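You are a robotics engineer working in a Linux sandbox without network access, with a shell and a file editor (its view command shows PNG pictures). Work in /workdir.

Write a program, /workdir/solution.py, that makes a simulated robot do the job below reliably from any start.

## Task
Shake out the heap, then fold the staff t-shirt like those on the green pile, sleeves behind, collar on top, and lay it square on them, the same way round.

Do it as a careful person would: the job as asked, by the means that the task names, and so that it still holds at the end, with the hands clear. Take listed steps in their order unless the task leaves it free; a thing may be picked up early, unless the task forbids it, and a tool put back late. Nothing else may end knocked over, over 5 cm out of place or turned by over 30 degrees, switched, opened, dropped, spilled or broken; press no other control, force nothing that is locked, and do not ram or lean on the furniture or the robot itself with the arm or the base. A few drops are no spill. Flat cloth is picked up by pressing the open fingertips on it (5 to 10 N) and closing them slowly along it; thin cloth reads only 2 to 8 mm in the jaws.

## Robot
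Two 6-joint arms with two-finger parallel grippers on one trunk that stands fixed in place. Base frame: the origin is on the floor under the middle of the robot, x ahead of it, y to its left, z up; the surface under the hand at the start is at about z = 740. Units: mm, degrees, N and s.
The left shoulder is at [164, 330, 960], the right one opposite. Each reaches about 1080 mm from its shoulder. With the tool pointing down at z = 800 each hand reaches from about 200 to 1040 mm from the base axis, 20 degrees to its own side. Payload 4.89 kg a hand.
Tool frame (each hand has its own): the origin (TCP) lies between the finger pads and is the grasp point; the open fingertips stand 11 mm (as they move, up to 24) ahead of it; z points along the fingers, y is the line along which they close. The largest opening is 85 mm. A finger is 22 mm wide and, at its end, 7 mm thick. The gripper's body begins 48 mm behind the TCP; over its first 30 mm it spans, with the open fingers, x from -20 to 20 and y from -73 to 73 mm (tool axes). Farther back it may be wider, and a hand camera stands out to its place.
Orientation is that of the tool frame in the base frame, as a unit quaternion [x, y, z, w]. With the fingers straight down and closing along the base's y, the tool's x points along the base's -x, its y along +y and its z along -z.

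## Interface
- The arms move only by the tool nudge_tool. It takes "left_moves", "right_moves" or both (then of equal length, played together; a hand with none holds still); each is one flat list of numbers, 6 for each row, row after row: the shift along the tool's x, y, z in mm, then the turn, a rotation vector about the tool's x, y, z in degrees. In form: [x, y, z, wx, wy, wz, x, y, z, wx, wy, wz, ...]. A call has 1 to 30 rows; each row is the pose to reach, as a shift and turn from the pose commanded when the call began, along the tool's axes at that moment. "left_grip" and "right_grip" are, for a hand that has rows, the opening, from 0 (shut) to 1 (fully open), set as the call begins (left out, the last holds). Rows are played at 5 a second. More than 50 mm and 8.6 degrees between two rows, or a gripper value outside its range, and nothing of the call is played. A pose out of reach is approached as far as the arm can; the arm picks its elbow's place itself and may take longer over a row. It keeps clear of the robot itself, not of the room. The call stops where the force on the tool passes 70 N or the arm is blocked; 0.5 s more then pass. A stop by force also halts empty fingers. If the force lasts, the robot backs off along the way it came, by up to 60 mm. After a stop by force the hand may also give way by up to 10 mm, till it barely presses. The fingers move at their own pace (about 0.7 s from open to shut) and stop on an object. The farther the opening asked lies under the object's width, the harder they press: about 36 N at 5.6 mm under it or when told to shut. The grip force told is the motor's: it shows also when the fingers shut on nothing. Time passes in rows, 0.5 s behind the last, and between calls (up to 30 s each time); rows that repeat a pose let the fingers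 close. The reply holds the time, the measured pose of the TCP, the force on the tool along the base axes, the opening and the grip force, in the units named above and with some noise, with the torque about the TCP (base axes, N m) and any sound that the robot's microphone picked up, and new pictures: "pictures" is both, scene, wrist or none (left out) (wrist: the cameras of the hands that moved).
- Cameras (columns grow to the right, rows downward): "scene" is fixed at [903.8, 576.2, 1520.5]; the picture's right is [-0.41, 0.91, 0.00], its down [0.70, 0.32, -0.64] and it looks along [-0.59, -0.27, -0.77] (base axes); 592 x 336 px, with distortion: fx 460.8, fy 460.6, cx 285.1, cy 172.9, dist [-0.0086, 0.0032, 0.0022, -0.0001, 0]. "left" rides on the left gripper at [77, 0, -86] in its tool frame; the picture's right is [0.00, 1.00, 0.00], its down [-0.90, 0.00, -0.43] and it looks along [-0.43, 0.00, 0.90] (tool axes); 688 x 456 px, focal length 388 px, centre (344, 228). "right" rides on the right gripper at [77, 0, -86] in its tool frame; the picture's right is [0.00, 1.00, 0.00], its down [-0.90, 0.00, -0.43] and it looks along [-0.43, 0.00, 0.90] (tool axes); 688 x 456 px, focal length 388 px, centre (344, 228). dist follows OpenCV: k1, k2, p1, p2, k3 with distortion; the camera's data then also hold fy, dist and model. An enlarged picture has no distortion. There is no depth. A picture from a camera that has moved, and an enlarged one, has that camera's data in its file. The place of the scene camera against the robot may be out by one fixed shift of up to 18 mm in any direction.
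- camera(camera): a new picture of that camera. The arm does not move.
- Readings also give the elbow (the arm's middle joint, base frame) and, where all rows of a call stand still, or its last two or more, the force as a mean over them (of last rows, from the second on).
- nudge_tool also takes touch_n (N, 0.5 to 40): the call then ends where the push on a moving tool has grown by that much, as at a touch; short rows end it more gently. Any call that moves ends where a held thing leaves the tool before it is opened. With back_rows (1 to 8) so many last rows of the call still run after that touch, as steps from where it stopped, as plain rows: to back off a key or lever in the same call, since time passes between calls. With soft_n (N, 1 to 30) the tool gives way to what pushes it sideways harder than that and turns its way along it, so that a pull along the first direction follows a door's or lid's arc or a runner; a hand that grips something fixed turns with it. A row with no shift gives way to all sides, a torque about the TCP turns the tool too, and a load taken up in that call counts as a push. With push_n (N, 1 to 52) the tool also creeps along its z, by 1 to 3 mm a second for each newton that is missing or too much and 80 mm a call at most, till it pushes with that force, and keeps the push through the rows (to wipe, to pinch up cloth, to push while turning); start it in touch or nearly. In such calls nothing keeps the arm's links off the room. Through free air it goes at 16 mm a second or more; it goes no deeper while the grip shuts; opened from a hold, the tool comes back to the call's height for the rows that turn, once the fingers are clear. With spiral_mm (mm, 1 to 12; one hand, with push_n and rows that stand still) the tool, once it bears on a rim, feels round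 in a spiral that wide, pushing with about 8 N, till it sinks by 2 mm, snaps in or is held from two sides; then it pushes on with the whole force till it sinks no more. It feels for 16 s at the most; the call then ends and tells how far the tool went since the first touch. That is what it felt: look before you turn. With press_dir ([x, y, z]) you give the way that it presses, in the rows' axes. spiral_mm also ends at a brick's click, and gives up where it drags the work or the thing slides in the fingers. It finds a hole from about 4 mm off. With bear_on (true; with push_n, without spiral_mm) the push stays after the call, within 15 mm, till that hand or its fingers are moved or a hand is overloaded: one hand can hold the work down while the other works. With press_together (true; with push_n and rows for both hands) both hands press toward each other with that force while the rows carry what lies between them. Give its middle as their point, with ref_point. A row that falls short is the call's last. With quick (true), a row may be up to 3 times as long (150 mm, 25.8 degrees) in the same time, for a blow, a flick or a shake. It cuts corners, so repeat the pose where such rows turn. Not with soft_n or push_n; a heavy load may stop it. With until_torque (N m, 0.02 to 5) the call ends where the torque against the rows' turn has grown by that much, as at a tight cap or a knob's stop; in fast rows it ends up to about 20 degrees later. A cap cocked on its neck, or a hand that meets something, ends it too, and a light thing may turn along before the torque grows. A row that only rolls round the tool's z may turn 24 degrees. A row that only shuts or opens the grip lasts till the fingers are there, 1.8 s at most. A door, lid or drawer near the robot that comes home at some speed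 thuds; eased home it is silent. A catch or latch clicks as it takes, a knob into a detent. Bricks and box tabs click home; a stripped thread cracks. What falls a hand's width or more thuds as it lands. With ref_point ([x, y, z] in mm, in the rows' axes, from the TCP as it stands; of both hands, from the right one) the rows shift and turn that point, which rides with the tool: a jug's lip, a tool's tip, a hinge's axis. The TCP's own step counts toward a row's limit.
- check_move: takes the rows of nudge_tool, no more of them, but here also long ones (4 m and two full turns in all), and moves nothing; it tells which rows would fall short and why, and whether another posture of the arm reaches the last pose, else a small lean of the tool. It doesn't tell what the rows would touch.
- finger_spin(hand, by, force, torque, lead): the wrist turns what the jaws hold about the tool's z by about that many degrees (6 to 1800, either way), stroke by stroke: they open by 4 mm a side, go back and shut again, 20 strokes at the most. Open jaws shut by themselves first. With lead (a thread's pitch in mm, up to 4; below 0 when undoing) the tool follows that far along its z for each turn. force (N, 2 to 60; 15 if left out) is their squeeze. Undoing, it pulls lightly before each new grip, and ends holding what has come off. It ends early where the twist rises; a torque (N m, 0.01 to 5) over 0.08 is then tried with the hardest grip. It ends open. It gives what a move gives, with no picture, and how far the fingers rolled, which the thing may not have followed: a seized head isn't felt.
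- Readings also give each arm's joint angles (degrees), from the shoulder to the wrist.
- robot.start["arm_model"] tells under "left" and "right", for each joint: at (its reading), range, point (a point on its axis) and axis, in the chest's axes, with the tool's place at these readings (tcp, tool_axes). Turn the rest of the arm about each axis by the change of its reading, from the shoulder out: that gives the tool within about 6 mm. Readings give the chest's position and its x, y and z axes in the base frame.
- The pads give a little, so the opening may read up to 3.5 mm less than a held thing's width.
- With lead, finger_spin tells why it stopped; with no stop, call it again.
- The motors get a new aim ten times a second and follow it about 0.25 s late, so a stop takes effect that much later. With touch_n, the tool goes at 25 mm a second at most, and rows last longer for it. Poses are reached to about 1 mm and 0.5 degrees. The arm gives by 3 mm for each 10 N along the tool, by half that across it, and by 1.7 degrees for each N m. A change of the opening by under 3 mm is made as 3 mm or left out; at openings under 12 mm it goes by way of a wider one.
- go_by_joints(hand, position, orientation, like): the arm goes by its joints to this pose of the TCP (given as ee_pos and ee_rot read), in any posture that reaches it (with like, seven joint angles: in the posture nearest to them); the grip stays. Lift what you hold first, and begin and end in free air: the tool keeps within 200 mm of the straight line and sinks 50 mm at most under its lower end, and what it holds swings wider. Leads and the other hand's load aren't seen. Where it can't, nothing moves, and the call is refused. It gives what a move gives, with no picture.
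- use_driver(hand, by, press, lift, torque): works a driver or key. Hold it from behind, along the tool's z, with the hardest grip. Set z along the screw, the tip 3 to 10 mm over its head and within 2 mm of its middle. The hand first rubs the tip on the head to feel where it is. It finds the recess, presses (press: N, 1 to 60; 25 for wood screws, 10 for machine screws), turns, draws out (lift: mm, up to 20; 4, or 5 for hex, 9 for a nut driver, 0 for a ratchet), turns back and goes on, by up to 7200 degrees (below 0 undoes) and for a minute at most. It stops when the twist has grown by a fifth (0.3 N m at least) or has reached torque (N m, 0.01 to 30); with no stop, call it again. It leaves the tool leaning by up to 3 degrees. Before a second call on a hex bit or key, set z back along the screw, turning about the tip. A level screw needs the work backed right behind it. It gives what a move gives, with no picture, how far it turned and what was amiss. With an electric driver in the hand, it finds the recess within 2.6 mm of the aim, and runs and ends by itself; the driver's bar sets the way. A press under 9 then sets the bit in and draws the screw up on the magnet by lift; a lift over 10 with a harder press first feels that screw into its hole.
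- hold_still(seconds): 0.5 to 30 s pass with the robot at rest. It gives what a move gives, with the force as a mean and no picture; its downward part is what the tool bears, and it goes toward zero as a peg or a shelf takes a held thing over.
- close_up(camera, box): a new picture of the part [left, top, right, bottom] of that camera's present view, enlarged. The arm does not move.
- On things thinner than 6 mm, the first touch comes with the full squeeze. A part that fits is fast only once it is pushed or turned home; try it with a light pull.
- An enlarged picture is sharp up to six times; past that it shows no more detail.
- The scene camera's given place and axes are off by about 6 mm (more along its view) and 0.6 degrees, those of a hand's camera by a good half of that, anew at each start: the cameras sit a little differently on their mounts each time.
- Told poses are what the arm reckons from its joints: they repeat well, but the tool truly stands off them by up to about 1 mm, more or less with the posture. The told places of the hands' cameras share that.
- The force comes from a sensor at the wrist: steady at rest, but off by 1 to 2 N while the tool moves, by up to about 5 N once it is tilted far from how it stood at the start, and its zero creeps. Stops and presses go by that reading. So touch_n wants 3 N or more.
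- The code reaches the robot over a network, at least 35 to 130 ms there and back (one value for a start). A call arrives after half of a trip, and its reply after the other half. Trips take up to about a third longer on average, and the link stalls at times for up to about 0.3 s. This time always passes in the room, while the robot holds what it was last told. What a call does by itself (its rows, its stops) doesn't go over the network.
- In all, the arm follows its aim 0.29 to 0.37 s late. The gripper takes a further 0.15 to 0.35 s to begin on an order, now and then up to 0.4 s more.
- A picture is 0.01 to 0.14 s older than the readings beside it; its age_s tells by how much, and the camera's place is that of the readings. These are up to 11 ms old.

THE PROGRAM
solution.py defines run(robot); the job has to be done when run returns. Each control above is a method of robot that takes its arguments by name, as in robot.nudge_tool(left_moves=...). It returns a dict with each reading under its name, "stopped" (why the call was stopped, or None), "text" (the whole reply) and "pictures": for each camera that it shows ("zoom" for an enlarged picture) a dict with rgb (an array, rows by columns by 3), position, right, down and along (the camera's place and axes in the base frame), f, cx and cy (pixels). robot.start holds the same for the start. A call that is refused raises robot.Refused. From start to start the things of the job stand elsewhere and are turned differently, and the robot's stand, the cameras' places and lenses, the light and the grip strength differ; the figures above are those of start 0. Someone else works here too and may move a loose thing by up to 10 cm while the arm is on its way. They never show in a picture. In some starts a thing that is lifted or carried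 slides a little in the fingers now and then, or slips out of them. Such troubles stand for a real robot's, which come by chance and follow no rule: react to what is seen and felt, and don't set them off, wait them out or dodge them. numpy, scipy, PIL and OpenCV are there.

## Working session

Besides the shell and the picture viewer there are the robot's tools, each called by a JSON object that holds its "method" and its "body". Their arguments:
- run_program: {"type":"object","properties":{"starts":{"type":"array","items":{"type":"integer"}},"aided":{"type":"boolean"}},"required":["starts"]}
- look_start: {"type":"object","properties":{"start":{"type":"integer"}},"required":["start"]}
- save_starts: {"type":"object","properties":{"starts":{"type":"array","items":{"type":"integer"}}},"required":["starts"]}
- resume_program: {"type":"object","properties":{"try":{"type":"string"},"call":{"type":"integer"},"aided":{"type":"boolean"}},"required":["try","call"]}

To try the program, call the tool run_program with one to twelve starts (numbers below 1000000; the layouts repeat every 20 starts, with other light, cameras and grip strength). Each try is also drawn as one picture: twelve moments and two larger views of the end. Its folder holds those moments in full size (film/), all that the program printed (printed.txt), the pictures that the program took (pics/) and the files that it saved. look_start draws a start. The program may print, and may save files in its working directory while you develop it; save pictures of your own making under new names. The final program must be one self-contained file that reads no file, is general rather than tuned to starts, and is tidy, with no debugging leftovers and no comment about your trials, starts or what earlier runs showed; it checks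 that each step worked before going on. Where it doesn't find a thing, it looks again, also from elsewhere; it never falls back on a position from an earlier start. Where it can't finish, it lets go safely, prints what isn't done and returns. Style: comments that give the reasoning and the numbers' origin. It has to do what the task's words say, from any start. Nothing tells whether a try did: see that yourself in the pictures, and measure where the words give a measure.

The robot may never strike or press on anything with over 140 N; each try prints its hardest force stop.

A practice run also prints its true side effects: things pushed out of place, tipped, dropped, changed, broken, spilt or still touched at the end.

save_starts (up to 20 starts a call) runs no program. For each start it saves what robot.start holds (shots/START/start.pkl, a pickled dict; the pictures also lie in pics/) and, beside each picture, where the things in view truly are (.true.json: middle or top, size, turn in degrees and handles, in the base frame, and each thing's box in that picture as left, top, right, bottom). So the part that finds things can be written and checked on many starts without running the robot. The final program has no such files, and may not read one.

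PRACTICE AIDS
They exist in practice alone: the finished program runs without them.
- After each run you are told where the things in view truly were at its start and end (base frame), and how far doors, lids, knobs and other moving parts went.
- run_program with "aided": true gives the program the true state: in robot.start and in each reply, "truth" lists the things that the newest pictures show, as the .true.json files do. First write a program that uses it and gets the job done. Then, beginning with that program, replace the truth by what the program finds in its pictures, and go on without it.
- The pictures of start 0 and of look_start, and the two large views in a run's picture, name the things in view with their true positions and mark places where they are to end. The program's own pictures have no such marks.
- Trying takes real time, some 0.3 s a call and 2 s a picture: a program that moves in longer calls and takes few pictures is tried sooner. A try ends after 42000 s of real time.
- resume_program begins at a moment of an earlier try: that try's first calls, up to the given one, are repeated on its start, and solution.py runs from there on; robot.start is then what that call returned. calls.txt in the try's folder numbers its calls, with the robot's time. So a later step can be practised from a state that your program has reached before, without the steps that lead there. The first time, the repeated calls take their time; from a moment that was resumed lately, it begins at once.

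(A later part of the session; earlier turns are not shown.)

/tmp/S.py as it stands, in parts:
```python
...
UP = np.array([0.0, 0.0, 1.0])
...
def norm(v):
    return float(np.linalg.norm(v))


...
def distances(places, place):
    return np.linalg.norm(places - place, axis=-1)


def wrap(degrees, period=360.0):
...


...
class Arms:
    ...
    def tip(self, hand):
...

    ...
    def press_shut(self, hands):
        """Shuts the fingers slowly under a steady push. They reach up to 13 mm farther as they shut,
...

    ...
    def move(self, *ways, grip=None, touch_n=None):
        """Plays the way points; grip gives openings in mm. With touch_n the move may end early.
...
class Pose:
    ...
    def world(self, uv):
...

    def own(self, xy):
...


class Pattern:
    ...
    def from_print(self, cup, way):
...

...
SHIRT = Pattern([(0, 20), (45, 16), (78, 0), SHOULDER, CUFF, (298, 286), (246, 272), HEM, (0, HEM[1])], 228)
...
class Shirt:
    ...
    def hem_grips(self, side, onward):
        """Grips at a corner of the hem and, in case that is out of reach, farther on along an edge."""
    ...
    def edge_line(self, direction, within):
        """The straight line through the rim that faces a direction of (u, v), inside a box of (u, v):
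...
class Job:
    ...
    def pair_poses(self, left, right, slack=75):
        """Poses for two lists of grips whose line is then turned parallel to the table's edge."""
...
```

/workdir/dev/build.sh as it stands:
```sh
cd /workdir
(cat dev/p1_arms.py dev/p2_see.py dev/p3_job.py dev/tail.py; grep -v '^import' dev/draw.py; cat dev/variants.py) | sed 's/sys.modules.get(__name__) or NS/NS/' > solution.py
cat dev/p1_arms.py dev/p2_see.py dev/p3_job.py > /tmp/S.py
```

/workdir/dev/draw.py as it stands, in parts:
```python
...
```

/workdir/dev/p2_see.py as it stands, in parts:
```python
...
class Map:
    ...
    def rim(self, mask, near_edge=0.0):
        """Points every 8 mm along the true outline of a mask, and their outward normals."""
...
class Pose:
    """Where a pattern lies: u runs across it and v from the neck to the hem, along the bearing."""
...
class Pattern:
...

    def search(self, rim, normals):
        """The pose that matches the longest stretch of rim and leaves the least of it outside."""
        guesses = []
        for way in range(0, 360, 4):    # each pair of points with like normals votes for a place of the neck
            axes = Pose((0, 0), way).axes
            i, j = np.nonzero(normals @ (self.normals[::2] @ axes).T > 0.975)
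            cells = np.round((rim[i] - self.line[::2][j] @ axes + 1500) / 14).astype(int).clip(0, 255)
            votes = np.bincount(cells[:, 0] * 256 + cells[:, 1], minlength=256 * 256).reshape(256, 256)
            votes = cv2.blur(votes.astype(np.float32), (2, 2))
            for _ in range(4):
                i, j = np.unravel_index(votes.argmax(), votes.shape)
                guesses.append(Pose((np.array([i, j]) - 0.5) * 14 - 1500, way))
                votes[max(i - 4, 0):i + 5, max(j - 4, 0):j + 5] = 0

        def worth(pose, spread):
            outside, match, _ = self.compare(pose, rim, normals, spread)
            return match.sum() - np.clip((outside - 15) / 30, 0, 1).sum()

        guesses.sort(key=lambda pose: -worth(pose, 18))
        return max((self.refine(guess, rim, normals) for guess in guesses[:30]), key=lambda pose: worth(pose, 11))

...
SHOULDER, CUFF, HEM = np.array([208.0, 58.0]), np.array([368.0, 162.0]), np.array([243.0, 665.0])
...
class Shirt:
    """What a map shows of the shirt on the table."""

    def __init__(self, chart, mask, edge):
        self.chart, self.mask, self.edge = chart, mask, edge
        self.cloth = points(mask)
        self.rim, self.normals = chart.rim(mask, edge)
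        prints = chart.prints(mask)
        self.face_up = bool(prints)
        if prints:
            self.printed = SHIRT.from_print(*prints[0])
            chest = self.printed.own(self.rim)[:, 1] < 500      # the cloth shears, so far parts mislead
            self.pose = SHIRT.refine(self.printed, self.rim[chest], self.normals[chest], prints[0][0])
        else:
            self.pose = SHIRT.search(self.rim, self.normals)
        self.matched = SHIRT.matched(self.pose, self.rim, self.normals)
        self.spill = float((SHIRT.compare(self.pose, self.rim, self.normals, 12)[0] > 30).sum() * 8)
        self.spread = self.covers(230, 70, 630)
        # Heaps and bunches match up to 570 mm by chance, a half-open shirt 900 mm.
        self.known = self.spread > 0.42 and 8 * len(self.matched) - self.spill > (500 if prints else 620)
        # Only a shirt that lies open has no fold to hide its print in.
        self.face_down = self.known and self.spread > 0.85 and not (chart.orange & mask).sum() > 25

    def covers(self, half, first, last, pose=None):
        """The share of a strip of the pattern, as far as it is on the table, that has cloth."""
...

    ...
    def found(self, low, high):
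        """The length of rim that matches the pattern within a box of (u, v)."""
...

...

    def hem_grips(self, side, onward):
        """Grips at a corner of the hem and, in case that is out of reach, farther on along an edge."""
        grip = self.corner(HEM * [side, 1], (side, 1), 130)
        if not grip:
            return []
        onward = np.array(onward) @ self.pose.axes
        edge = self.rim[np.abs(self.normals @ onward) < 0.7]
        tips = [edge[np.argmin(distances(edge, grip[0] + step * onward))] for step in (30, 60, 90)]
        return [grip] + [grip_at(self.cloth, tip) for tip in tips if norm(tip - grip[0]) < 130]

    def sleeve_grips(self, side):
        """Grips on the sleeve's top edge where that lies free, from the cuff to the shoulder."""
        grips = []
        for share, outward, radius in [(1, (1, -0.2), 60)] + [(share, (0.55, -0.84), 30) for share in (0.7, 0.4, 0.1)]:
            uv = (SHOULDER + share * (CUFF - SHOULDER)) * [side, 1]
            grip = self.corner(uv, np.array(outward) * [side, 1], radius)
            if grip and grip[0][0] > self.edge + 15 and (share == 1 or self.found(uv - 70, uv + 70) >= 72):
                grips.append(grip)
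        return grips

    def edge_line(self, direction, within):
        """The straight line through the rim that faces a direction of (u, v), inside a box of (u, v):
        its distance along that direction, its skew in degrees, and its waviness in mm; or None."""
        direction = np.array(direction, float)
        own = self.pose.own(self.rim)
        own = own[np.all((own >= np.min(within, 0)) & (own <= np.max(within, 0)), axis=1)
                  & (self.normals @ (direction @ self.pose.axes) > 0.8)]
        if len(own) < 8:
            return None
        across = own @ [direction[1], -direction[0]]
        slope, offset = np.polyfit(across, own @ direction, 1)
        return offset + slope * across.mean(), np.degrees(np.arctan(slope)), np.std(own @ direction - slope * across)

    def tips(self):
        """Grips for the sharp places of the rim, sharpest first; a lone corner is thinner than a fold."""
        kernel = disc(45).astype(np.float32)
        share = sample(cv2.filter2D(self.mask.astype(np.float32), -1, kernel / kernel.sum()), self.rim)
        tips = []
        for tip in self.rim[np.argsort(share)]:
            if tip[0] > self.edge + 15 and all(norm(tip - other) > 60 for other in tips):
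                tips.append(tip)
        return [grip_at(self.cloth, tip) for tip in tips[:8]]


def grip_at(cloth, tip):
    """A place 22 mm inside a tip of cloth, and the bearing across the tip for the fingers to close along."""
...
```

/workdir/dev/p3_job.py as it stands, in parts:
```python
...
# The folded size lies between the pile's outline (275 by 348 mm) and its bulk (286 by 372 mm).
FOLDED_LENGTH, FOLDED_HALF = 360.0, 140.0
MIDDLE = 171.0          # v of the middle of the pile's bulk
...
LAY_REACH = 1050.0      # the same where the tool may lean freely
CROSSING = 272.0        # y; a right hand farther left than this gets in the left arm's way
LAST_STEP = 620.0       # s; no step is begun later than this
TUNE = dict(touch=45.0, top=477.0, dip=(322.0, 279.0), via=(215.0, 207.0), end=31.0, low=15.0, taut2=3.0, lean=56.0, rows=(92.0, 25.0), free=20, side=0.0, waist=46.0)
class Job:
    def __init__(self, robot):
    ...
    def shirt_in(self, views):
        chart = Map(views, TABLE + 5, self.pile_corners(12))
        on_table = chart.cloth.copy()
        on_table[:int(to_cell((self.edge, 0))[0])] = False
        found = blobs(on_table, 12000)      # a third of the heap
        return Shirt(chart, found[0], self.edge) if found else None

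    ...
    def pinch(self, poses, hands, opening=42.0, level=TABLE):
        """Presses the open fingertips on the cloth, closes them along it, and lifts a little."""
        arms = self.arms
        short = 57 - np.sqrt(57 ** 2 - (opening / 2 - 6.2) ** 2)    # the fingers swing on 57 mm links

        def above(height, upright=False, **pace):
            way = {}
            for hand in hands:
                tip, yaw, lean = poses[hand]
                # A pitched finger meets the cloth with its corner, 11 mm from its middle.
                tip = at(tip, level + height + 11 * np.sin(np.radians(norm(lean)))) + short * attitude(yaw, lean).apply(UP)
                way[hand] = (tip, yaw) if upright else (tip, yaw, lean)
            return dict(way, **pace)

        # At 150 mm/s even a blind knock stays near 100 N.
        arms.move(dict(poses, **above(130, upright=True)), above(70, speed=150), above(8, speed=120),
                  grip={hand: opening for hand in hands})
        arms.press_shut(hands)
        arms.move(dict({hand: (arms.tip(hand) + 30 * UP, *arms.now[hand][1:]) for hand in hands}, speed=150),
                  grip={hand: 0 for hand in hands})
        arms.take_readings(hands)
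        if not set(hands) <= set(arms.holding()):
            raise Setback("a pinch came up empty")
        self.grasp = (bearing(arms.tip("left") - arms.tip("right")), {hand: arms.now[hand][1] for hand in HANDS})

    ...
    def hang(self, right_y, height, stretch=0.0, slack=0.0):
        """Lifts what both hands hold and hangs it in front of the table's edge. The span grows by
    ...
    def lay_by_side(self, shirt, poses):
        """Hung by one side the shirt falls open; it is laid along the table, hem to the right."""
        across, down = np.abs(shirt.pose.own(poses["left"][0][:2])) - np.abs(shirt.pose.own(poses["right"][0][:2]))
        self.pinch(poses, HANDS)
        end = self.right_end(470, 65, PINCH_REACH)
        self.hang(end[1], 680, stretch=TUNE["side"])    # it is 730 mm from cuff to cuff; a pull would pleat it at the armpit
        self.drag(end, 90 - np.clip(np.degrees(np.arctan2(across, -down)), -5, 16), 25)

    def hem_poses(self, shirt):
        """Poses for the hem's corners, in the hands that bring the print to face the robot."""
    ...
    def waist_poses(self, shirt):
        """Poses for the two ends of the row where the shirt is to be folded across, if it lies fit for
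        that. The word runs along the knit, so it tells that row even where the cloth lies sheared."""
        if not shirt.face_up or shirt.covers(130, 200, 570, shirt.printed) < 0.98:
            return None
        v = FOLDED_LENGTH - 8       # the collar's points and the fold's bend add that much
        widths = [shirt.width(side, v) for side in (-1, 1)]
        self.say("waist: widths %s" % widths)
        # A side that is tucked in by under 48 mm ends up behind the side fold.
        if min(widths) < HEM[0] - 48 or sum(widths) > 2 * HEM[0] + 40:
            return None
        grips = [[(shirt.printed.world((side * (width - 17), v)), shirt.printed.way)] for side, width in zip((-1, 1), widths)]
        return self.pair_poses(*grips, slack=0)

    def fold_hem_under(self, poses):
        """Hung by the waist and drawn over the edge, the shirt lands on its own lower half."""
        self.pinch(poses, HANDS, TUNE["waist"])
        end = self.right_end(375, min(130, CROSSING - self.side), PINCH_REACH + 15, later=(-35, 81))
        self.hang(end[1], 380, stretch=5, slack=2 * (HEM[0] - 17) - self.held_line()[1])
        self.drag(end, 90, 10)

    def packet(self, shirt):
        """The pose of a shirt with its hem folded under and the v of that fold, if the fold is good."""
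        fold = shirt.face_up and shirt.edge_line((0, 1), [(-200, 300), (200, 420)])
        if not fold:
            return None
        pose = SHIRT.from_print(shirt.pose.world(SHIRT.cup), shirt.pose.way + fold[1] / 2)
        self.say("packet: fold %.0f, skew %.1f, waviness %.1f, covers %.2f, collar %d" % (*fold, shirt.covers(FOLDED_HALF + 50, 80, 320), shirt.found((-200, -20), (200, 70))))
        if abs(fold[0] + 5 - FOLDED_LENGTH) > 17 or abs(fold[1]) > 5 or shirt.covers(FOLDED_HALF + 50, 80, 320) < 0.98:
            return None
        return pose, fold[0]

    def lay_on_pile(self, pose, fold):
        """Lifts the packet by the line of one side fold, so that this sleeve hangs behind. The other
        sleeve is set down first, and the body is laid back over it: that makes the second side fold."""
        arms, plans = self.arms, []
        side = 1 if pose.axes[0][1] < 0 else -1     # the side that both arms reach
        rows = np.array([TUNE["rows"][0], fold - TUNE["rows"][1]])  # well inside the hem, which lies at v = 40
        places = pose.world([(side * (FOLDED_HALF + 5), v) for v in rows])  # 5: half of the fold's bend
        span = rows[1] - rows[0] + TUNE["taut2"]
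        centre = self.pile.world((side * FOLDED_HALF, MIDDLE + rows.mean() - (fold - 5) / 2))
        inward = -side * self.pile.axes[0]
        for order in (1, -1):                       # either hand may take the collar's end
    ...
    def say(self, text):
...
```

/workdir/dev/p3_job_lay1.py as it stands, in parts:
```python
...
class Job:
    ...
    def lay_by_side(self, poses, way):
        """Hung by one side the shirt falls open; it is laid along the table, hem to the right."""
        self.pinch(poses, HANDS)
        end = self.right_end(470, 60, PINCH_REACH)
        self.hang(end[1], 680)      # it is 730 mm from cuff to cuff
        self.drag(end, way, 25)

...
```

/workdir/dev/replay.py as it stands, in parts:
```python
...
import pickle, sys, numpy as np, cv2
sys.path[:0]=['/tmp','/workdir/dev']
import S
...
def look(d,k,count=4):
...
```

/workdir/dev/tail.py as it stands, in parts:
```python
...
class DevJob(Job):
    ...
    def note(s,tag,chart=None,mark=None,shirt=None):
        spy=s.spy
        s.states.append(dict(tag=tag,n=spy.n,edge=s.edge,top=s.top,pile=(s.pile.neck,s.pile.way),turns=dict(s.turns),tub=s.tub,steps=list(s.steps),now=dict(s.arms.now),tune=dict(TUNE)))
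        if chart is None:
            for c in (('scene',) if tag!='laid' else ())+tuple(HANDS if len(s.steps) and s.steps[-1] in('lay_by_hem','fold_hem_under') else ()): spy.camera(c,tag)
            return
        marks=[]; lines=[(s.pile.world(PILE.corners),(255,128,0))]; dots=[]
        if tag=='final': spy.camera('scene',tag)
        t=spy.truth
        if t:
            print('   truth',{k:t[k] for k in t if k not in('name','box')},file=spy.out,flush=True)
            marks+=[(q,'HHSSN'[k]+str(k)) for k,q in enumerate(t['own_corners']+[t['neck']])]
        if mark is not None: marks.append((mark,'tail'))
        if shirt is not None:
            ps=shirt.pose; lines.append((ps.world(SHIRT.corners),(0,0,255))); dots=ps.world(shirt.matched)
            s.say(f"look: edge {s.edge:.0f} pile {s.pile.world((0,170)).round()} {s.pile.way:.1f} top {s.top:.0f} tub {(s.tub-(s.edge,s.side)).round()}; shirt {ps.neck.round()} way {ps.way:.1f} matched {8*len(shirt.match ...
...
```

View /tmp/m.png

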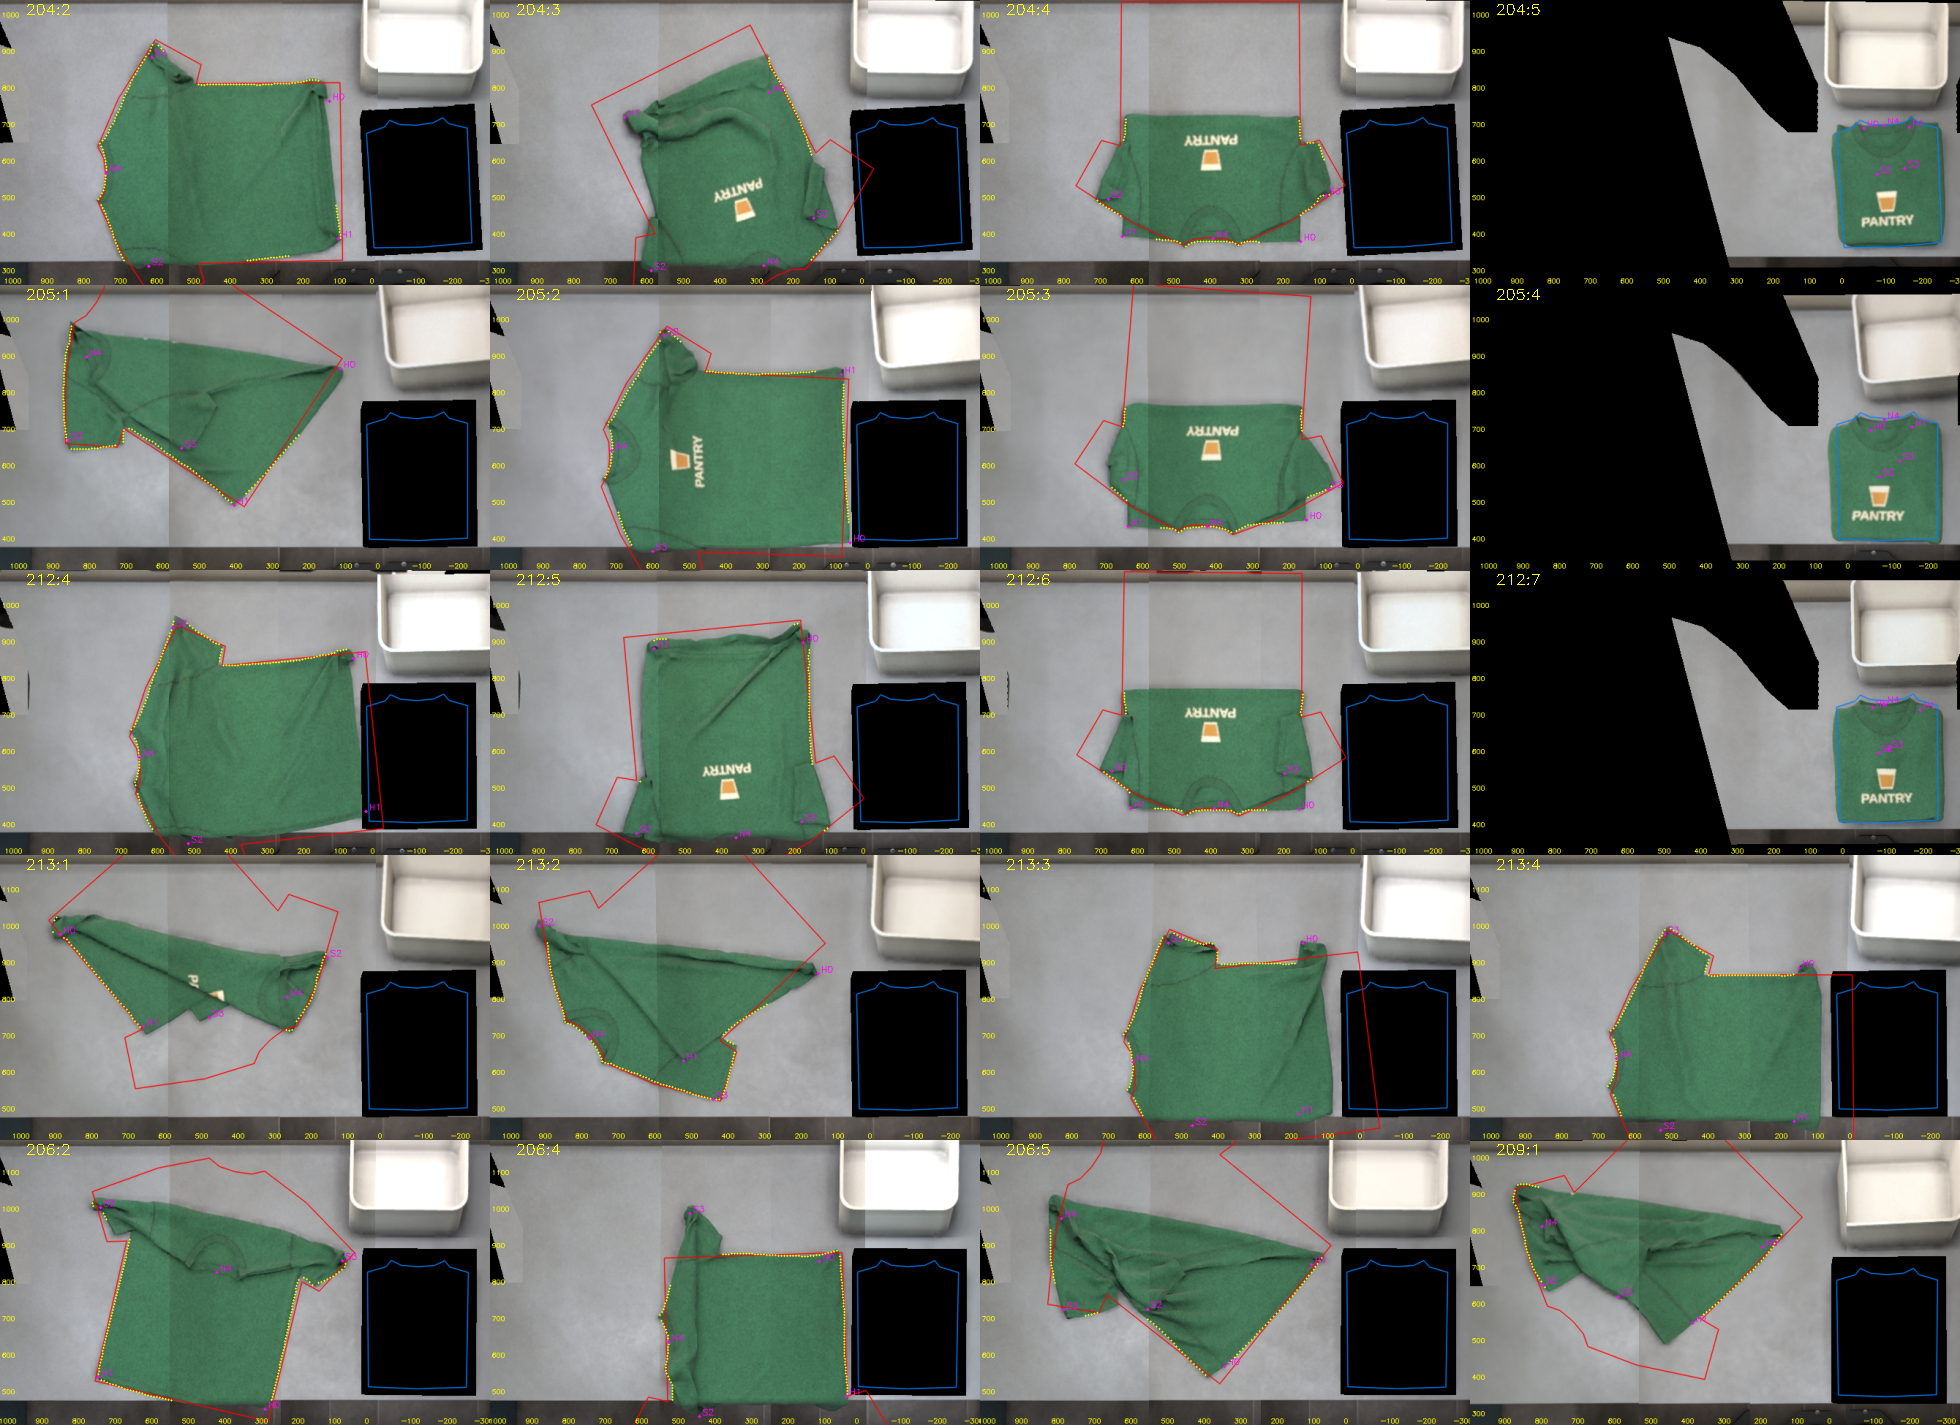

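```bash
cd /workdir && cat > /tmp/d.py <<'E'
import sys; sys.path[:0]=['/workdir/dev','/tmp']
from replay import *
for d,k in (('213',3),('213',4),('206',2),('206',4),('209',7),('202',3),('216',2),('218',2)):
    j,sh,es=look('/workdir/runs/022_start'+d,k)
    G=[sh.hem_grips(s,(-s,0)) for s in (1,-1)]
    print(d,k,'down',sh.face_down,'spread %.2f'%sh.spread,[[(g[0].round().tolist(),round(g[1])) for g in x] for x in G], (p:=j.pair_poses(*G)) and {h:(p[h][0].round().tolist(),round(p[h][1]),round(S.norm(p[h][2]))) for h in p})
print()
for d,k in (('202',7),('204',4),('205',3),('207',5),('211',5),('212',6),('214',5),('218',5)):
    j,sh,es=look('/workdir/runs/022_start'+d,k); sh.pose=sh.printed
    f=sh.edge_line((0,1),[(-200,300),(200,420)]); own=sh.printed.own(sh.rim)
    pose=S.SHIRT.from_print(sh.printed.world(S.SHIRT.cup),sh.printed.way+f[1]); own=pose.own(sh.rim)
    near=own[own[:,1]<150]
    prof=[round(near[np.abs(near[:,0]-u)<12,1].min()) if (np.abs(near[:,0]-u)<12).any() else None for u in (-200,-140,-110,-78,-40,0,40,78,110,140,200)]
    far=own[(own[:,1]>320)&(own[:,1]<f[0]-8)]
    t=[x for x in es[-1][5] if 'staff' in x['name']][0]
    print(d,'fold %.0f skew %.1f wav %.1f'%f,'sides',far[:,0].min().round(),far[:,0].max().round(),prof,'true neck',pose.own(t['neck'][:2]).round(),'hem',[pose.own(c[:2]).round().tolist() for c in t['own_corners']])
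E
python /tmp/d.py
```

```text
213 3 down True spread 0.92 [[], [([931.0, 130.0], 232), ([901.0, 128.0], 172), ([870.0, 137.0], 168), ([843.0, 143.0], 178)]] None
213 4 down True spread 0.94 [[], [([875.0, 129.0], 251), ([844.0, 124.0], 195), ([822.0, 119.0], 191), ([785.0, 115.0], 182)]] None
206 2 down True spread 0.85 [[([548.0, 728.0], 26), ([538.0, 700.0], 69), ([528.0, 670.0], 72), ([519.0, 638.0], 74)], [([486.0, 293.0], 125)]] {'left': ([548.0, 728.0, 748.0], -64, 0), 'right': ([486.0, 293.0, 748.0], 5, 0)}
206 4 down True spread 1.00 [[([866.0, 79.0], 245), ([853.0, 104.0], -79), ([847.0, 138.0], -85), ([847.0, 172.0], 269)], [([971.0, 464.0], -23), ([963.0, 449.0], 226), ([957.0, 441.0], 225), ([957.0, 441.0], 225)]] False
209 7 down False spread 0.82 [[], [([813.0, 91.0], 240), ([783.0, 105.0], 167), ([758.0, 110.0], 168), ([725.0, 117.0], 172)]] None
202 3 down True spread 0.93 [[([498.0, 110.0], 153), ([529.0, 120.0], 193), ([553.0, 126.0], 193), ([585.0, 134.0], 195)], [([898.0, 175.0], 246), ([873.0, 186.0], 173), ([839.0, 197.0], 178), ([801.0, 189.0], 193)]] {'left': ([498.0, 110.0, 748.0], 63, 0), 'right': ([898.0, 175.0, 748.0], 21, 32)}
216 2 down True spread 0.99 [[([417.0, 129.0], 142), ([443.0, 135.0], 184), ([474.0, 138.0], 185), ([506.0, 141.0], 185)], [([841.0, 154.0], 223), ([811.0, 153.0], 182), ([780.0, 153.0], 180), ([748.0, 153.0], 180)]] {'left': ([417.0, 129.0, 748.0], 52, 0), 'right': ([841.0, 154.0, 748.0], -2, 20)}
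218 2 down True spread 0.97 [[([438.0, 103.0], 140), ([469.0, 114.0], 187), ([494.0, 117.0], 187), ([525.0, 121.0], 187)], [([852.0, 143.0], 228), ([822.0, 137.0], 184), ([792.0, 137.0], 180), ([760.0, 137.0], 180)]] {'left': ([441.0, 103.0, 748.0], 5, 0), 'right': ([852.0, 143.0, 748.0], 3, 20)}

202 fold 334 skew -1.9 wav 3.9 sides -227.0 238.0 [-1, -8, -11, -13, -14, -15, -15, -15, -15, -15, -13] true neck [11. 38.] hem [[236.0, -10.0], [-236.0, 6.0], [-242.0, 122.0], [215.0, 126.0]]
204 fold 344 skew -1.8 wav 1.5 sides -235.0 242.0 [10, 3, 1, -13, -4, -1, -1, -8, 0, 0, 2] true neck [7. 8.] hem [[248.0, 4.0], [-241.0, 11.0], [-279.0, 111.0], [316.0, 130.0]]
205 fold 347 skew 0.0 wav 2.3 sides -240.0 246.0 [15, 11, 7, 5, 13, 16, 4, 3, 19, 23, 26] true neck [-14.  16.] hem [[258.0, 33.0], [-229.0, 17.0], [-241.0, 145.0], [318.0, 117.0]]
207 fold 344 skew -0.2 wav 0.9 sides -268.0 221.0 [22, 20, 6, 7, 13, 11, 17, 18, 17, 17, 20] true neck [-40.  15.] hem [[208.0, 23.0], [-235.0, 28.0], [-286.0, 115.0], [229.0, 113.0]]
211 fold 345 skew 0.9 wav 0.9 sides -233.0 256.0 [13, 10, 9, 5, 9, 10, 11, 6, 13, 15, 19] true neck [13. 21.] hem [[246.0, 23.0], [-213.0, 14.0], [-253.0, 137.0], [186.0, 143.0]]
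212 fold 342 skew 0.9 wav 0.9 sides -237.0 253.0 [16, 14, 12, 2, 6, 10, 10, 1, 10, 10, 10] true neck [ 9. 16.] hem [[243.0, 13.0], [-217.0, 16.0], [-270.0, 117.0], [203.0, 110.0]]
214 fold 348 skew 1.4 wav 0.7 sides -229.0 257.0 [23, 21, 18, -2, 6, 13, 7, -6, 11, 20, 23] true neck [ 6. 14.] hem [[249.0, 25.0], [-214.0, 27.0], [-277.0, 122.0], [202.0, 112.0]]
218 fold 349 skew -2.2 wav 0.5 sides -273.0 201.0 [21, 20, 2, 9, 15, 14, 17, 17, 18, 20, 30] true neck [-44.  13.] hem [[184.0, 27.0], [-245.0, 26.0], [-239.0, 96.0], [232.0, 124.0]]
```

```bash
cd /workdir && python - <<'E'
s=open('dev/p2_see.py').read()
def rep(a,b):
    global s
    assert s.count(a)==1,(s.count(a),a); s=s.replace(a,b)
rep('''    def search(self, rim, normals):
        """The pose that matches the longest stretch of rim and leaves the least of it outside."""''',
'''    def search(self, rim, normals, likely=None):
        """The pose that matches the longest stretch of rim and leaves the least of it outside.
        A bearing near the likely one counts as 240 mm of rim: the body alone is nearly square."""''')
rep('''            return match.sum() - np.clip((outside - 15) / 30, 0, 1).sum()
''','''            bonus = 30 if likely is not None and abs(wrap(pose.way - likely)) < 30 else 0
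            return match.sum() - np.clip((outside - 15) / 30, 0, 1).sum() + bonus
''')
rep("def __init__(self, chart, mask, edge):","def __init__(self, chart, mask, edge, likely=None):")
rep("SHIRT.search(self.rim, self.normals)","SHIRT.search(self.rim, self.normals, likely)")
rep('''        self.face_down = self.known and self.spread > 0.85 and''','''        self.face_down = self.known and self.spread > 0.8 and''')
a=s.index('    def hem_grips(self'); b=s.index('    def sleeve_grips(self')
s=s[:a]+'''    def hem_grips(self, side, onward):
        """Grips at a corner of the hem and, in case that is out of reach, farther on along an edge.
        Where the corner is tucked in or hangs over the table's edge, the rim next to it serves."""
        near = self.rim[distances(self.rim, self.pose.world(HEM * [side, 1])) < 190]
        if len(near) == 0:
            return []
        corner = near[np.argmax(self.pose.own(near) @ (side, 1))]
        onward = np.array(onward) @ self.pose.axes
        edge = self.rim[np.abs(self.normals @ onward) < 0.7]
        tips = [edge[np.argmin(distances(edge, corner + step * onward))] for step in (45, 75, 105)]
        return [grip_at(self.cloth, tip) for tip in [corner] + tips if norm(tip - corner) < 140]

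'''+s[b:]
a=s.index('    def edge_line(self'); b=s.index('    def tips(self')
s=s[:a]+'''    def waist_fold(self):
        """The straight edge just under the word: its v, and its skew against the word in degrees; or None."""
        u, v = self.printed.own(self.rim[self.normals @ self.printed.axes[1] > 0.8]).T
        on = (np.abs(u) < 200) & (np.abs(v - 360) < 60)
        if on.sum() < 30:
            return None
        slope, offset = np.polyfit(u[on], v[on], 1)
        return (offset, -np.degrees(np.arctan(slope))) if np.std(v[on] - slope * u[on]) < 5 else None

    def collar(self, pose):
        """How far the collar lies off a pose, as (u, v), and the share of its outline that shows there.
        None if it hangs over the table's edge."""
        line = SHIRT.line[(np.abs(SHIRT.line[:, 0]) < 150) & (SHIRT.line[:, 1] < 60)]
        if pose.world((0, 12))[0] < self.edge:
            return None
        shifts = np.array(list(itertools.product(range(-70, 71, 2), range(-16, 31, 2))), float)
        places = pose.world(line + shifts[:, None])
        shown = places[..., 0] > self.edge + 6
        match = np.exp(-0.5 * (spatial.cKDTree(self.rim).query(places)[0] / 6) ** 2)
        shares = (match * shown).sum(1) / np.maximum(shown.sum(1), len(line) / 2)
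        return shifts[np.argmax(shares)], shares.max()

'''+s[b:]
open('dev/p2_see.py','w').write(s)

s=open('dev/p3_job.py').read()
rep("return Shirt(chart, found[0], self.edge) if found else None",
'''done = [step for step in self.steps if step != "setback"]
        return Shirt(chart, found[0], self.edge, 270 if done[-1:] == ["lay_by_side"] else None) if found else None''')
rep('''        arms.move(dict(poses, **above(130, upright=True)), above(70, speed=150), above(8, speed=120),
                  grip={hand: opening for hand in hands})
        arms.press_shut(hands)
        arms.move(dict({hand: (arms.tip(hand) + 30 * UP, *arms.now[hand][1:]) for hand in hands}, speed=150),
                  grip={hand: 0 for hand in hands})
''','''        down = [dict(poses, **above(130, upright=True)), above(70, speed=150), above(10, speed=120)]
        if short > 4:       # wide fingers reach down to the cloth as they shut
            arms.move(*down, above(8), grip={hand: opening for hand in hands})
            arms.press_shut(hands)
            shut = []
        else:               # level with the table the tips press with about 6 N; they ease off as they shut
            arms.move(*down, above(-0.5, speed=40), grip={hand: opening for hand in hands})
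            shut = [above(height, rows=2) for height in (2.5, -0.5, 2.5)]
        arms.move(*shut, above(38, speed=140), grip={hand: 0 for hand in hands})
''')
rep('''self.hang(end[1], 680, stretch=TUNE["side"])    # it is''','''self.hang(end[1], 680)      # it is''')
rep('''        v = FOLDED_LENGTH - 8       # the collar's points and the fold's bend add that much
''','''        v = FOLDED_LENGTH + 4       # the ridge between the fingers takes that much
''')
rep("FOLDED_LENGTH, FOLDED_HALF = 360.0, 140.0","FOLDED_LENGTH, FOLDED_HALF = 364.0, 140.0")
rep("later=(-35, 81)","later=(0, 90)"); rep("CROSSING = 272.0","CROSSING = 262.0"); rep('TUNE["waist"]','46')
a=s.index('    def packet(self'); b=s.index('    def lay_on_pile(self')
s=s[:a]+'''    def packet(self, shirt):
        """The pose of a shirt with its hem folded under, square to that fold and with v = 0 at the
        collar's points, and its length; None if it is not fit to go on the pile."""
        fold = shirt.face_up and shirt.waist_fold()
        if not fold or abs(fold[1]) > 5:
            return None
        pose = SHIRT.from_print(shirt.printed.world(SHIRT.cup), shirt.printed.way + fold[1])
        u, v = pose.own(shirt.rim).T
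        ends = u[np.abs(v - fold[0] + 25) < 15]
        # The front may lie shifted against the back, so the print alone does not give the middle.
        shift = np.array([(ends.min() + ends.max()) / 2, 0])
        collar = shirt.collar(pose)
        self.say("packet: fold %.0f, skew %.1f, sides %.0f, collar %s" % (*fold, shift[0], collar))
        if collar:
            shift = np.array([0.65 * collar[0][0] + 0.15 * shift[0], collar[0][1]])
        pose, length = Pose(pose.world(shift), pose.way), fold[0] - shift[1]
        fit = (abs(shift[0]) < 36 and abs(length - FOLDED_LENGTH) < 18 and (not collar or collar[1] > 0.55)
               and shirt.covers(FOLDED_HALF + 50, 80, 320, pose) > 0.98)
        return (pose, length) if fit else None

'''+s[b:]
open('dev/p3_job.py','w').write(s)
E
sh dev/build.sh; cat > /tmp/d.py <<'E'
import sys; sys.path[:0]=['/workdir/dev','/tmp']
from replay import *
for d,k in (('213',3),('213',4),('206',2),('206',3),('206',4),('209',7),('202',3),('202',4),('216',2),('218',2)):
    j,sh,es=look('/workdir/runs/022_start'+d,k)
    G=[sh.hem_grips(s,(-s,0)) for s in (1,-1)]
    print(d,k,'way %.0f'%sh.pose.way,'known',sh.known,'down',sh.face_down,'spread %.2f'%sh.spread,[[(g[0].round().tolist(),round(g[1])) for g in x][:2] for x in G], (p:=j.hem_poses(sh)) and {h:(p[h][0].round().tolist(),round(p[h][1]),round(S.norm(p[h][2]))) for h in p})
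print()
for d,k in (('022_start202',7),('022_start204',4),('022_start205',3),('022_start207',5),('022_start211',5),('022_start212',6),('022_start214',5),('022_start218',5),('014_start119',-1)):
    j,sh,es=look('/workdir/runs/'+d,k); r=j.packet(sh); t=[x for x in es[-1][5] if 'staff' in x['name']][0]
    if not sh.face_up: continue
    f=sh.waist_fold(); pose=S.SHIRT.from_print(sh.printed.world(S.SHIRT.cup),sh.printed.way+f[1])
    print('   ',d,r and r[1],'true neck',pose.own(t['neck'][:2]).round(), 'fold way',pose.way)
E
python /tmp/d.py
```

```text
213 3 way 277 known True down True spread 0.92 [[([502.0, 110.0], 147), ([539.0, 111.0], 179)], [([930.0, 128.0], 228), ([901.0, 128.0], 172)]] {'left': ([507.0, 110.0, 748.0], 57, 0), 'right': ([930.0, 128.0, 748.0], 18, 32)}
213 4 way 271 known True down True spread 0.94 [[([495.0, 113.0], 143), ([530.0, 115.0], 179)], [([876.0, 130.0], 253), ([852.0, 125.0], 197)]] {'left': ([495.0, 113.0, 748.0], 8, 0), 'right': ([876.0, 130.0, 748.0], -2, 24)}
206 2 way 167 known True down True spread 0.85 [[([548.0, 728.0], 27), ([538.0, 700.0], 69)], [([491.0, 290.0], 135)]] {'left': ([548.0, 728.0, 748.0], -63, 0), 'right': ([491.0, 290.0, 748.0], 15, 0)}
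206 3 way 167 known True down True spread 0.84 [[([546.0, 728.0], 28), ([540.0, 696.0], 72)], [([491.0, 290.0], 136)]] {'left': ([546.0, 728.0, 748.0], -62, 0), 'right': ([491.0, 290.0, 748.0], 16, 0)}
206 4 way 272 known False down False spread 0.79 [[([489.0, 57.0], 144), ([522.0, 63.0], 185)], [([865.0, 78.0], 241), ([834.0, 79.0], 185)]] None
209 7 way 274 known True down True spread 0.82 [[([370.0, 162.0], 132), ([403.0, 149.0], 154)], [([811.0, 90.0], 224), ([789.0, 104.0], 170)]] {'left': ([370.0, 162.0, 748.0], 42, 0), 'right': ([811.0, 90.0, 748.0], 134, 4)}
202 3 way 278 known True down True spread 0.93 [[([497.0, 110.0], 149), ([529.0, 120.0], 193)], [([897.0, 175.0], 246), ([873.0, 186.0], 173)]] {'left': ([497.0, 110.0, 748.0], 59, 0), 'right': ([897.0, 175.0, 748.0], 21, 32)}
202 4 way 282 known True down False spread 0.75 [[], [([779.0, 73.0], 225), ([754.0, 73.0], 179)]] None
216 2 way 272 known True down True spread 0.99 [[([417.0, 130.0], 142), ([450.0, 135.0], 185)], [([839.0, 152.0], 216), ([804.0, 153.0], 181)]] {'left': ([417.0, 130.0, 748.0], 52, 0), 'right': ([839.0, 152.0, 748.0], 171, 20)}
218 2 way 275 known True down True spread 0.97 [[([444.0, 105.0], 148), ([478.0, 115.0], 186)], [([850.0, 140.0], 220), ([815.0, 137.0], 182)]] {'left': ([445.0, 105.0, 748.0], 13, 0), 'right': ([850.0, 140.0, 748.0], -5, 20)}

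packet: fold 334, skew 1.9, sides -7, collar (array([-64., -16.]), np.float64(0.35243332254961024))
    022_start202 None true neck [-1. 38.] fold way 3.77738767611168
packet: fold 344, skew 1.8, sides 8, collar (array([-12., -16.]), np.float64(0.6447840065940997))
    022_start204 360.0947876845319 true neck [-7.  8.] fold way 2.83757802537842
packet: fold 347, skew -0.0, sides 3, collar (array([-20.,  -2.]), np.float64(0.7725252491210887))
    022_start205 349.39003827917793 true neck [-14.  16.] fold way 0.038962721052006405
packet: fold 344, skew 0.2, sides -23, collar (array([70.,  2.]), np.float64(0.6057753106854504))
    022_start207 None true neck [-41.  16.] fold way 0.40798306951346086
packet: fold 345, skew -0.9, sides 9, collar (array([26., -4.]), np.float64(0.5835569979644647))
    022_start211 348.68745461303405 true neck [19. 21.] fold way 0.1385393720585515
packet: fold 342, skew -0.9, sides 5, collar (array([20., -6.]), np.float64(0.683940190422557))
    022_start212 348.2162407548174 true neck [16. 16.] fold way -1.9243627044462497
packet: fold 348, skew -1.4, sides 9, collar (array([12., -4.]), np.float64(0.6975733091135072))
    022_start214 352.28162879683697 true neck [16. 15.] fold way -2.2303931714862997
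packet: fold 349, skew 2.2, sides -29, collar (array([46., -2.]), np.float64(0.5959727286303845))
    022_start218 351.000199030768 true neck [-60.  17.] fold way 3.5518401048433477
packet: fold 360, skew -0.4, sides -0, collar (array([-8., -6.]), np.float64(0.7168151248294841))
    014_start119 365.71887815200313 true neck [-1.  8.] fold way -1.2241800552849007
```

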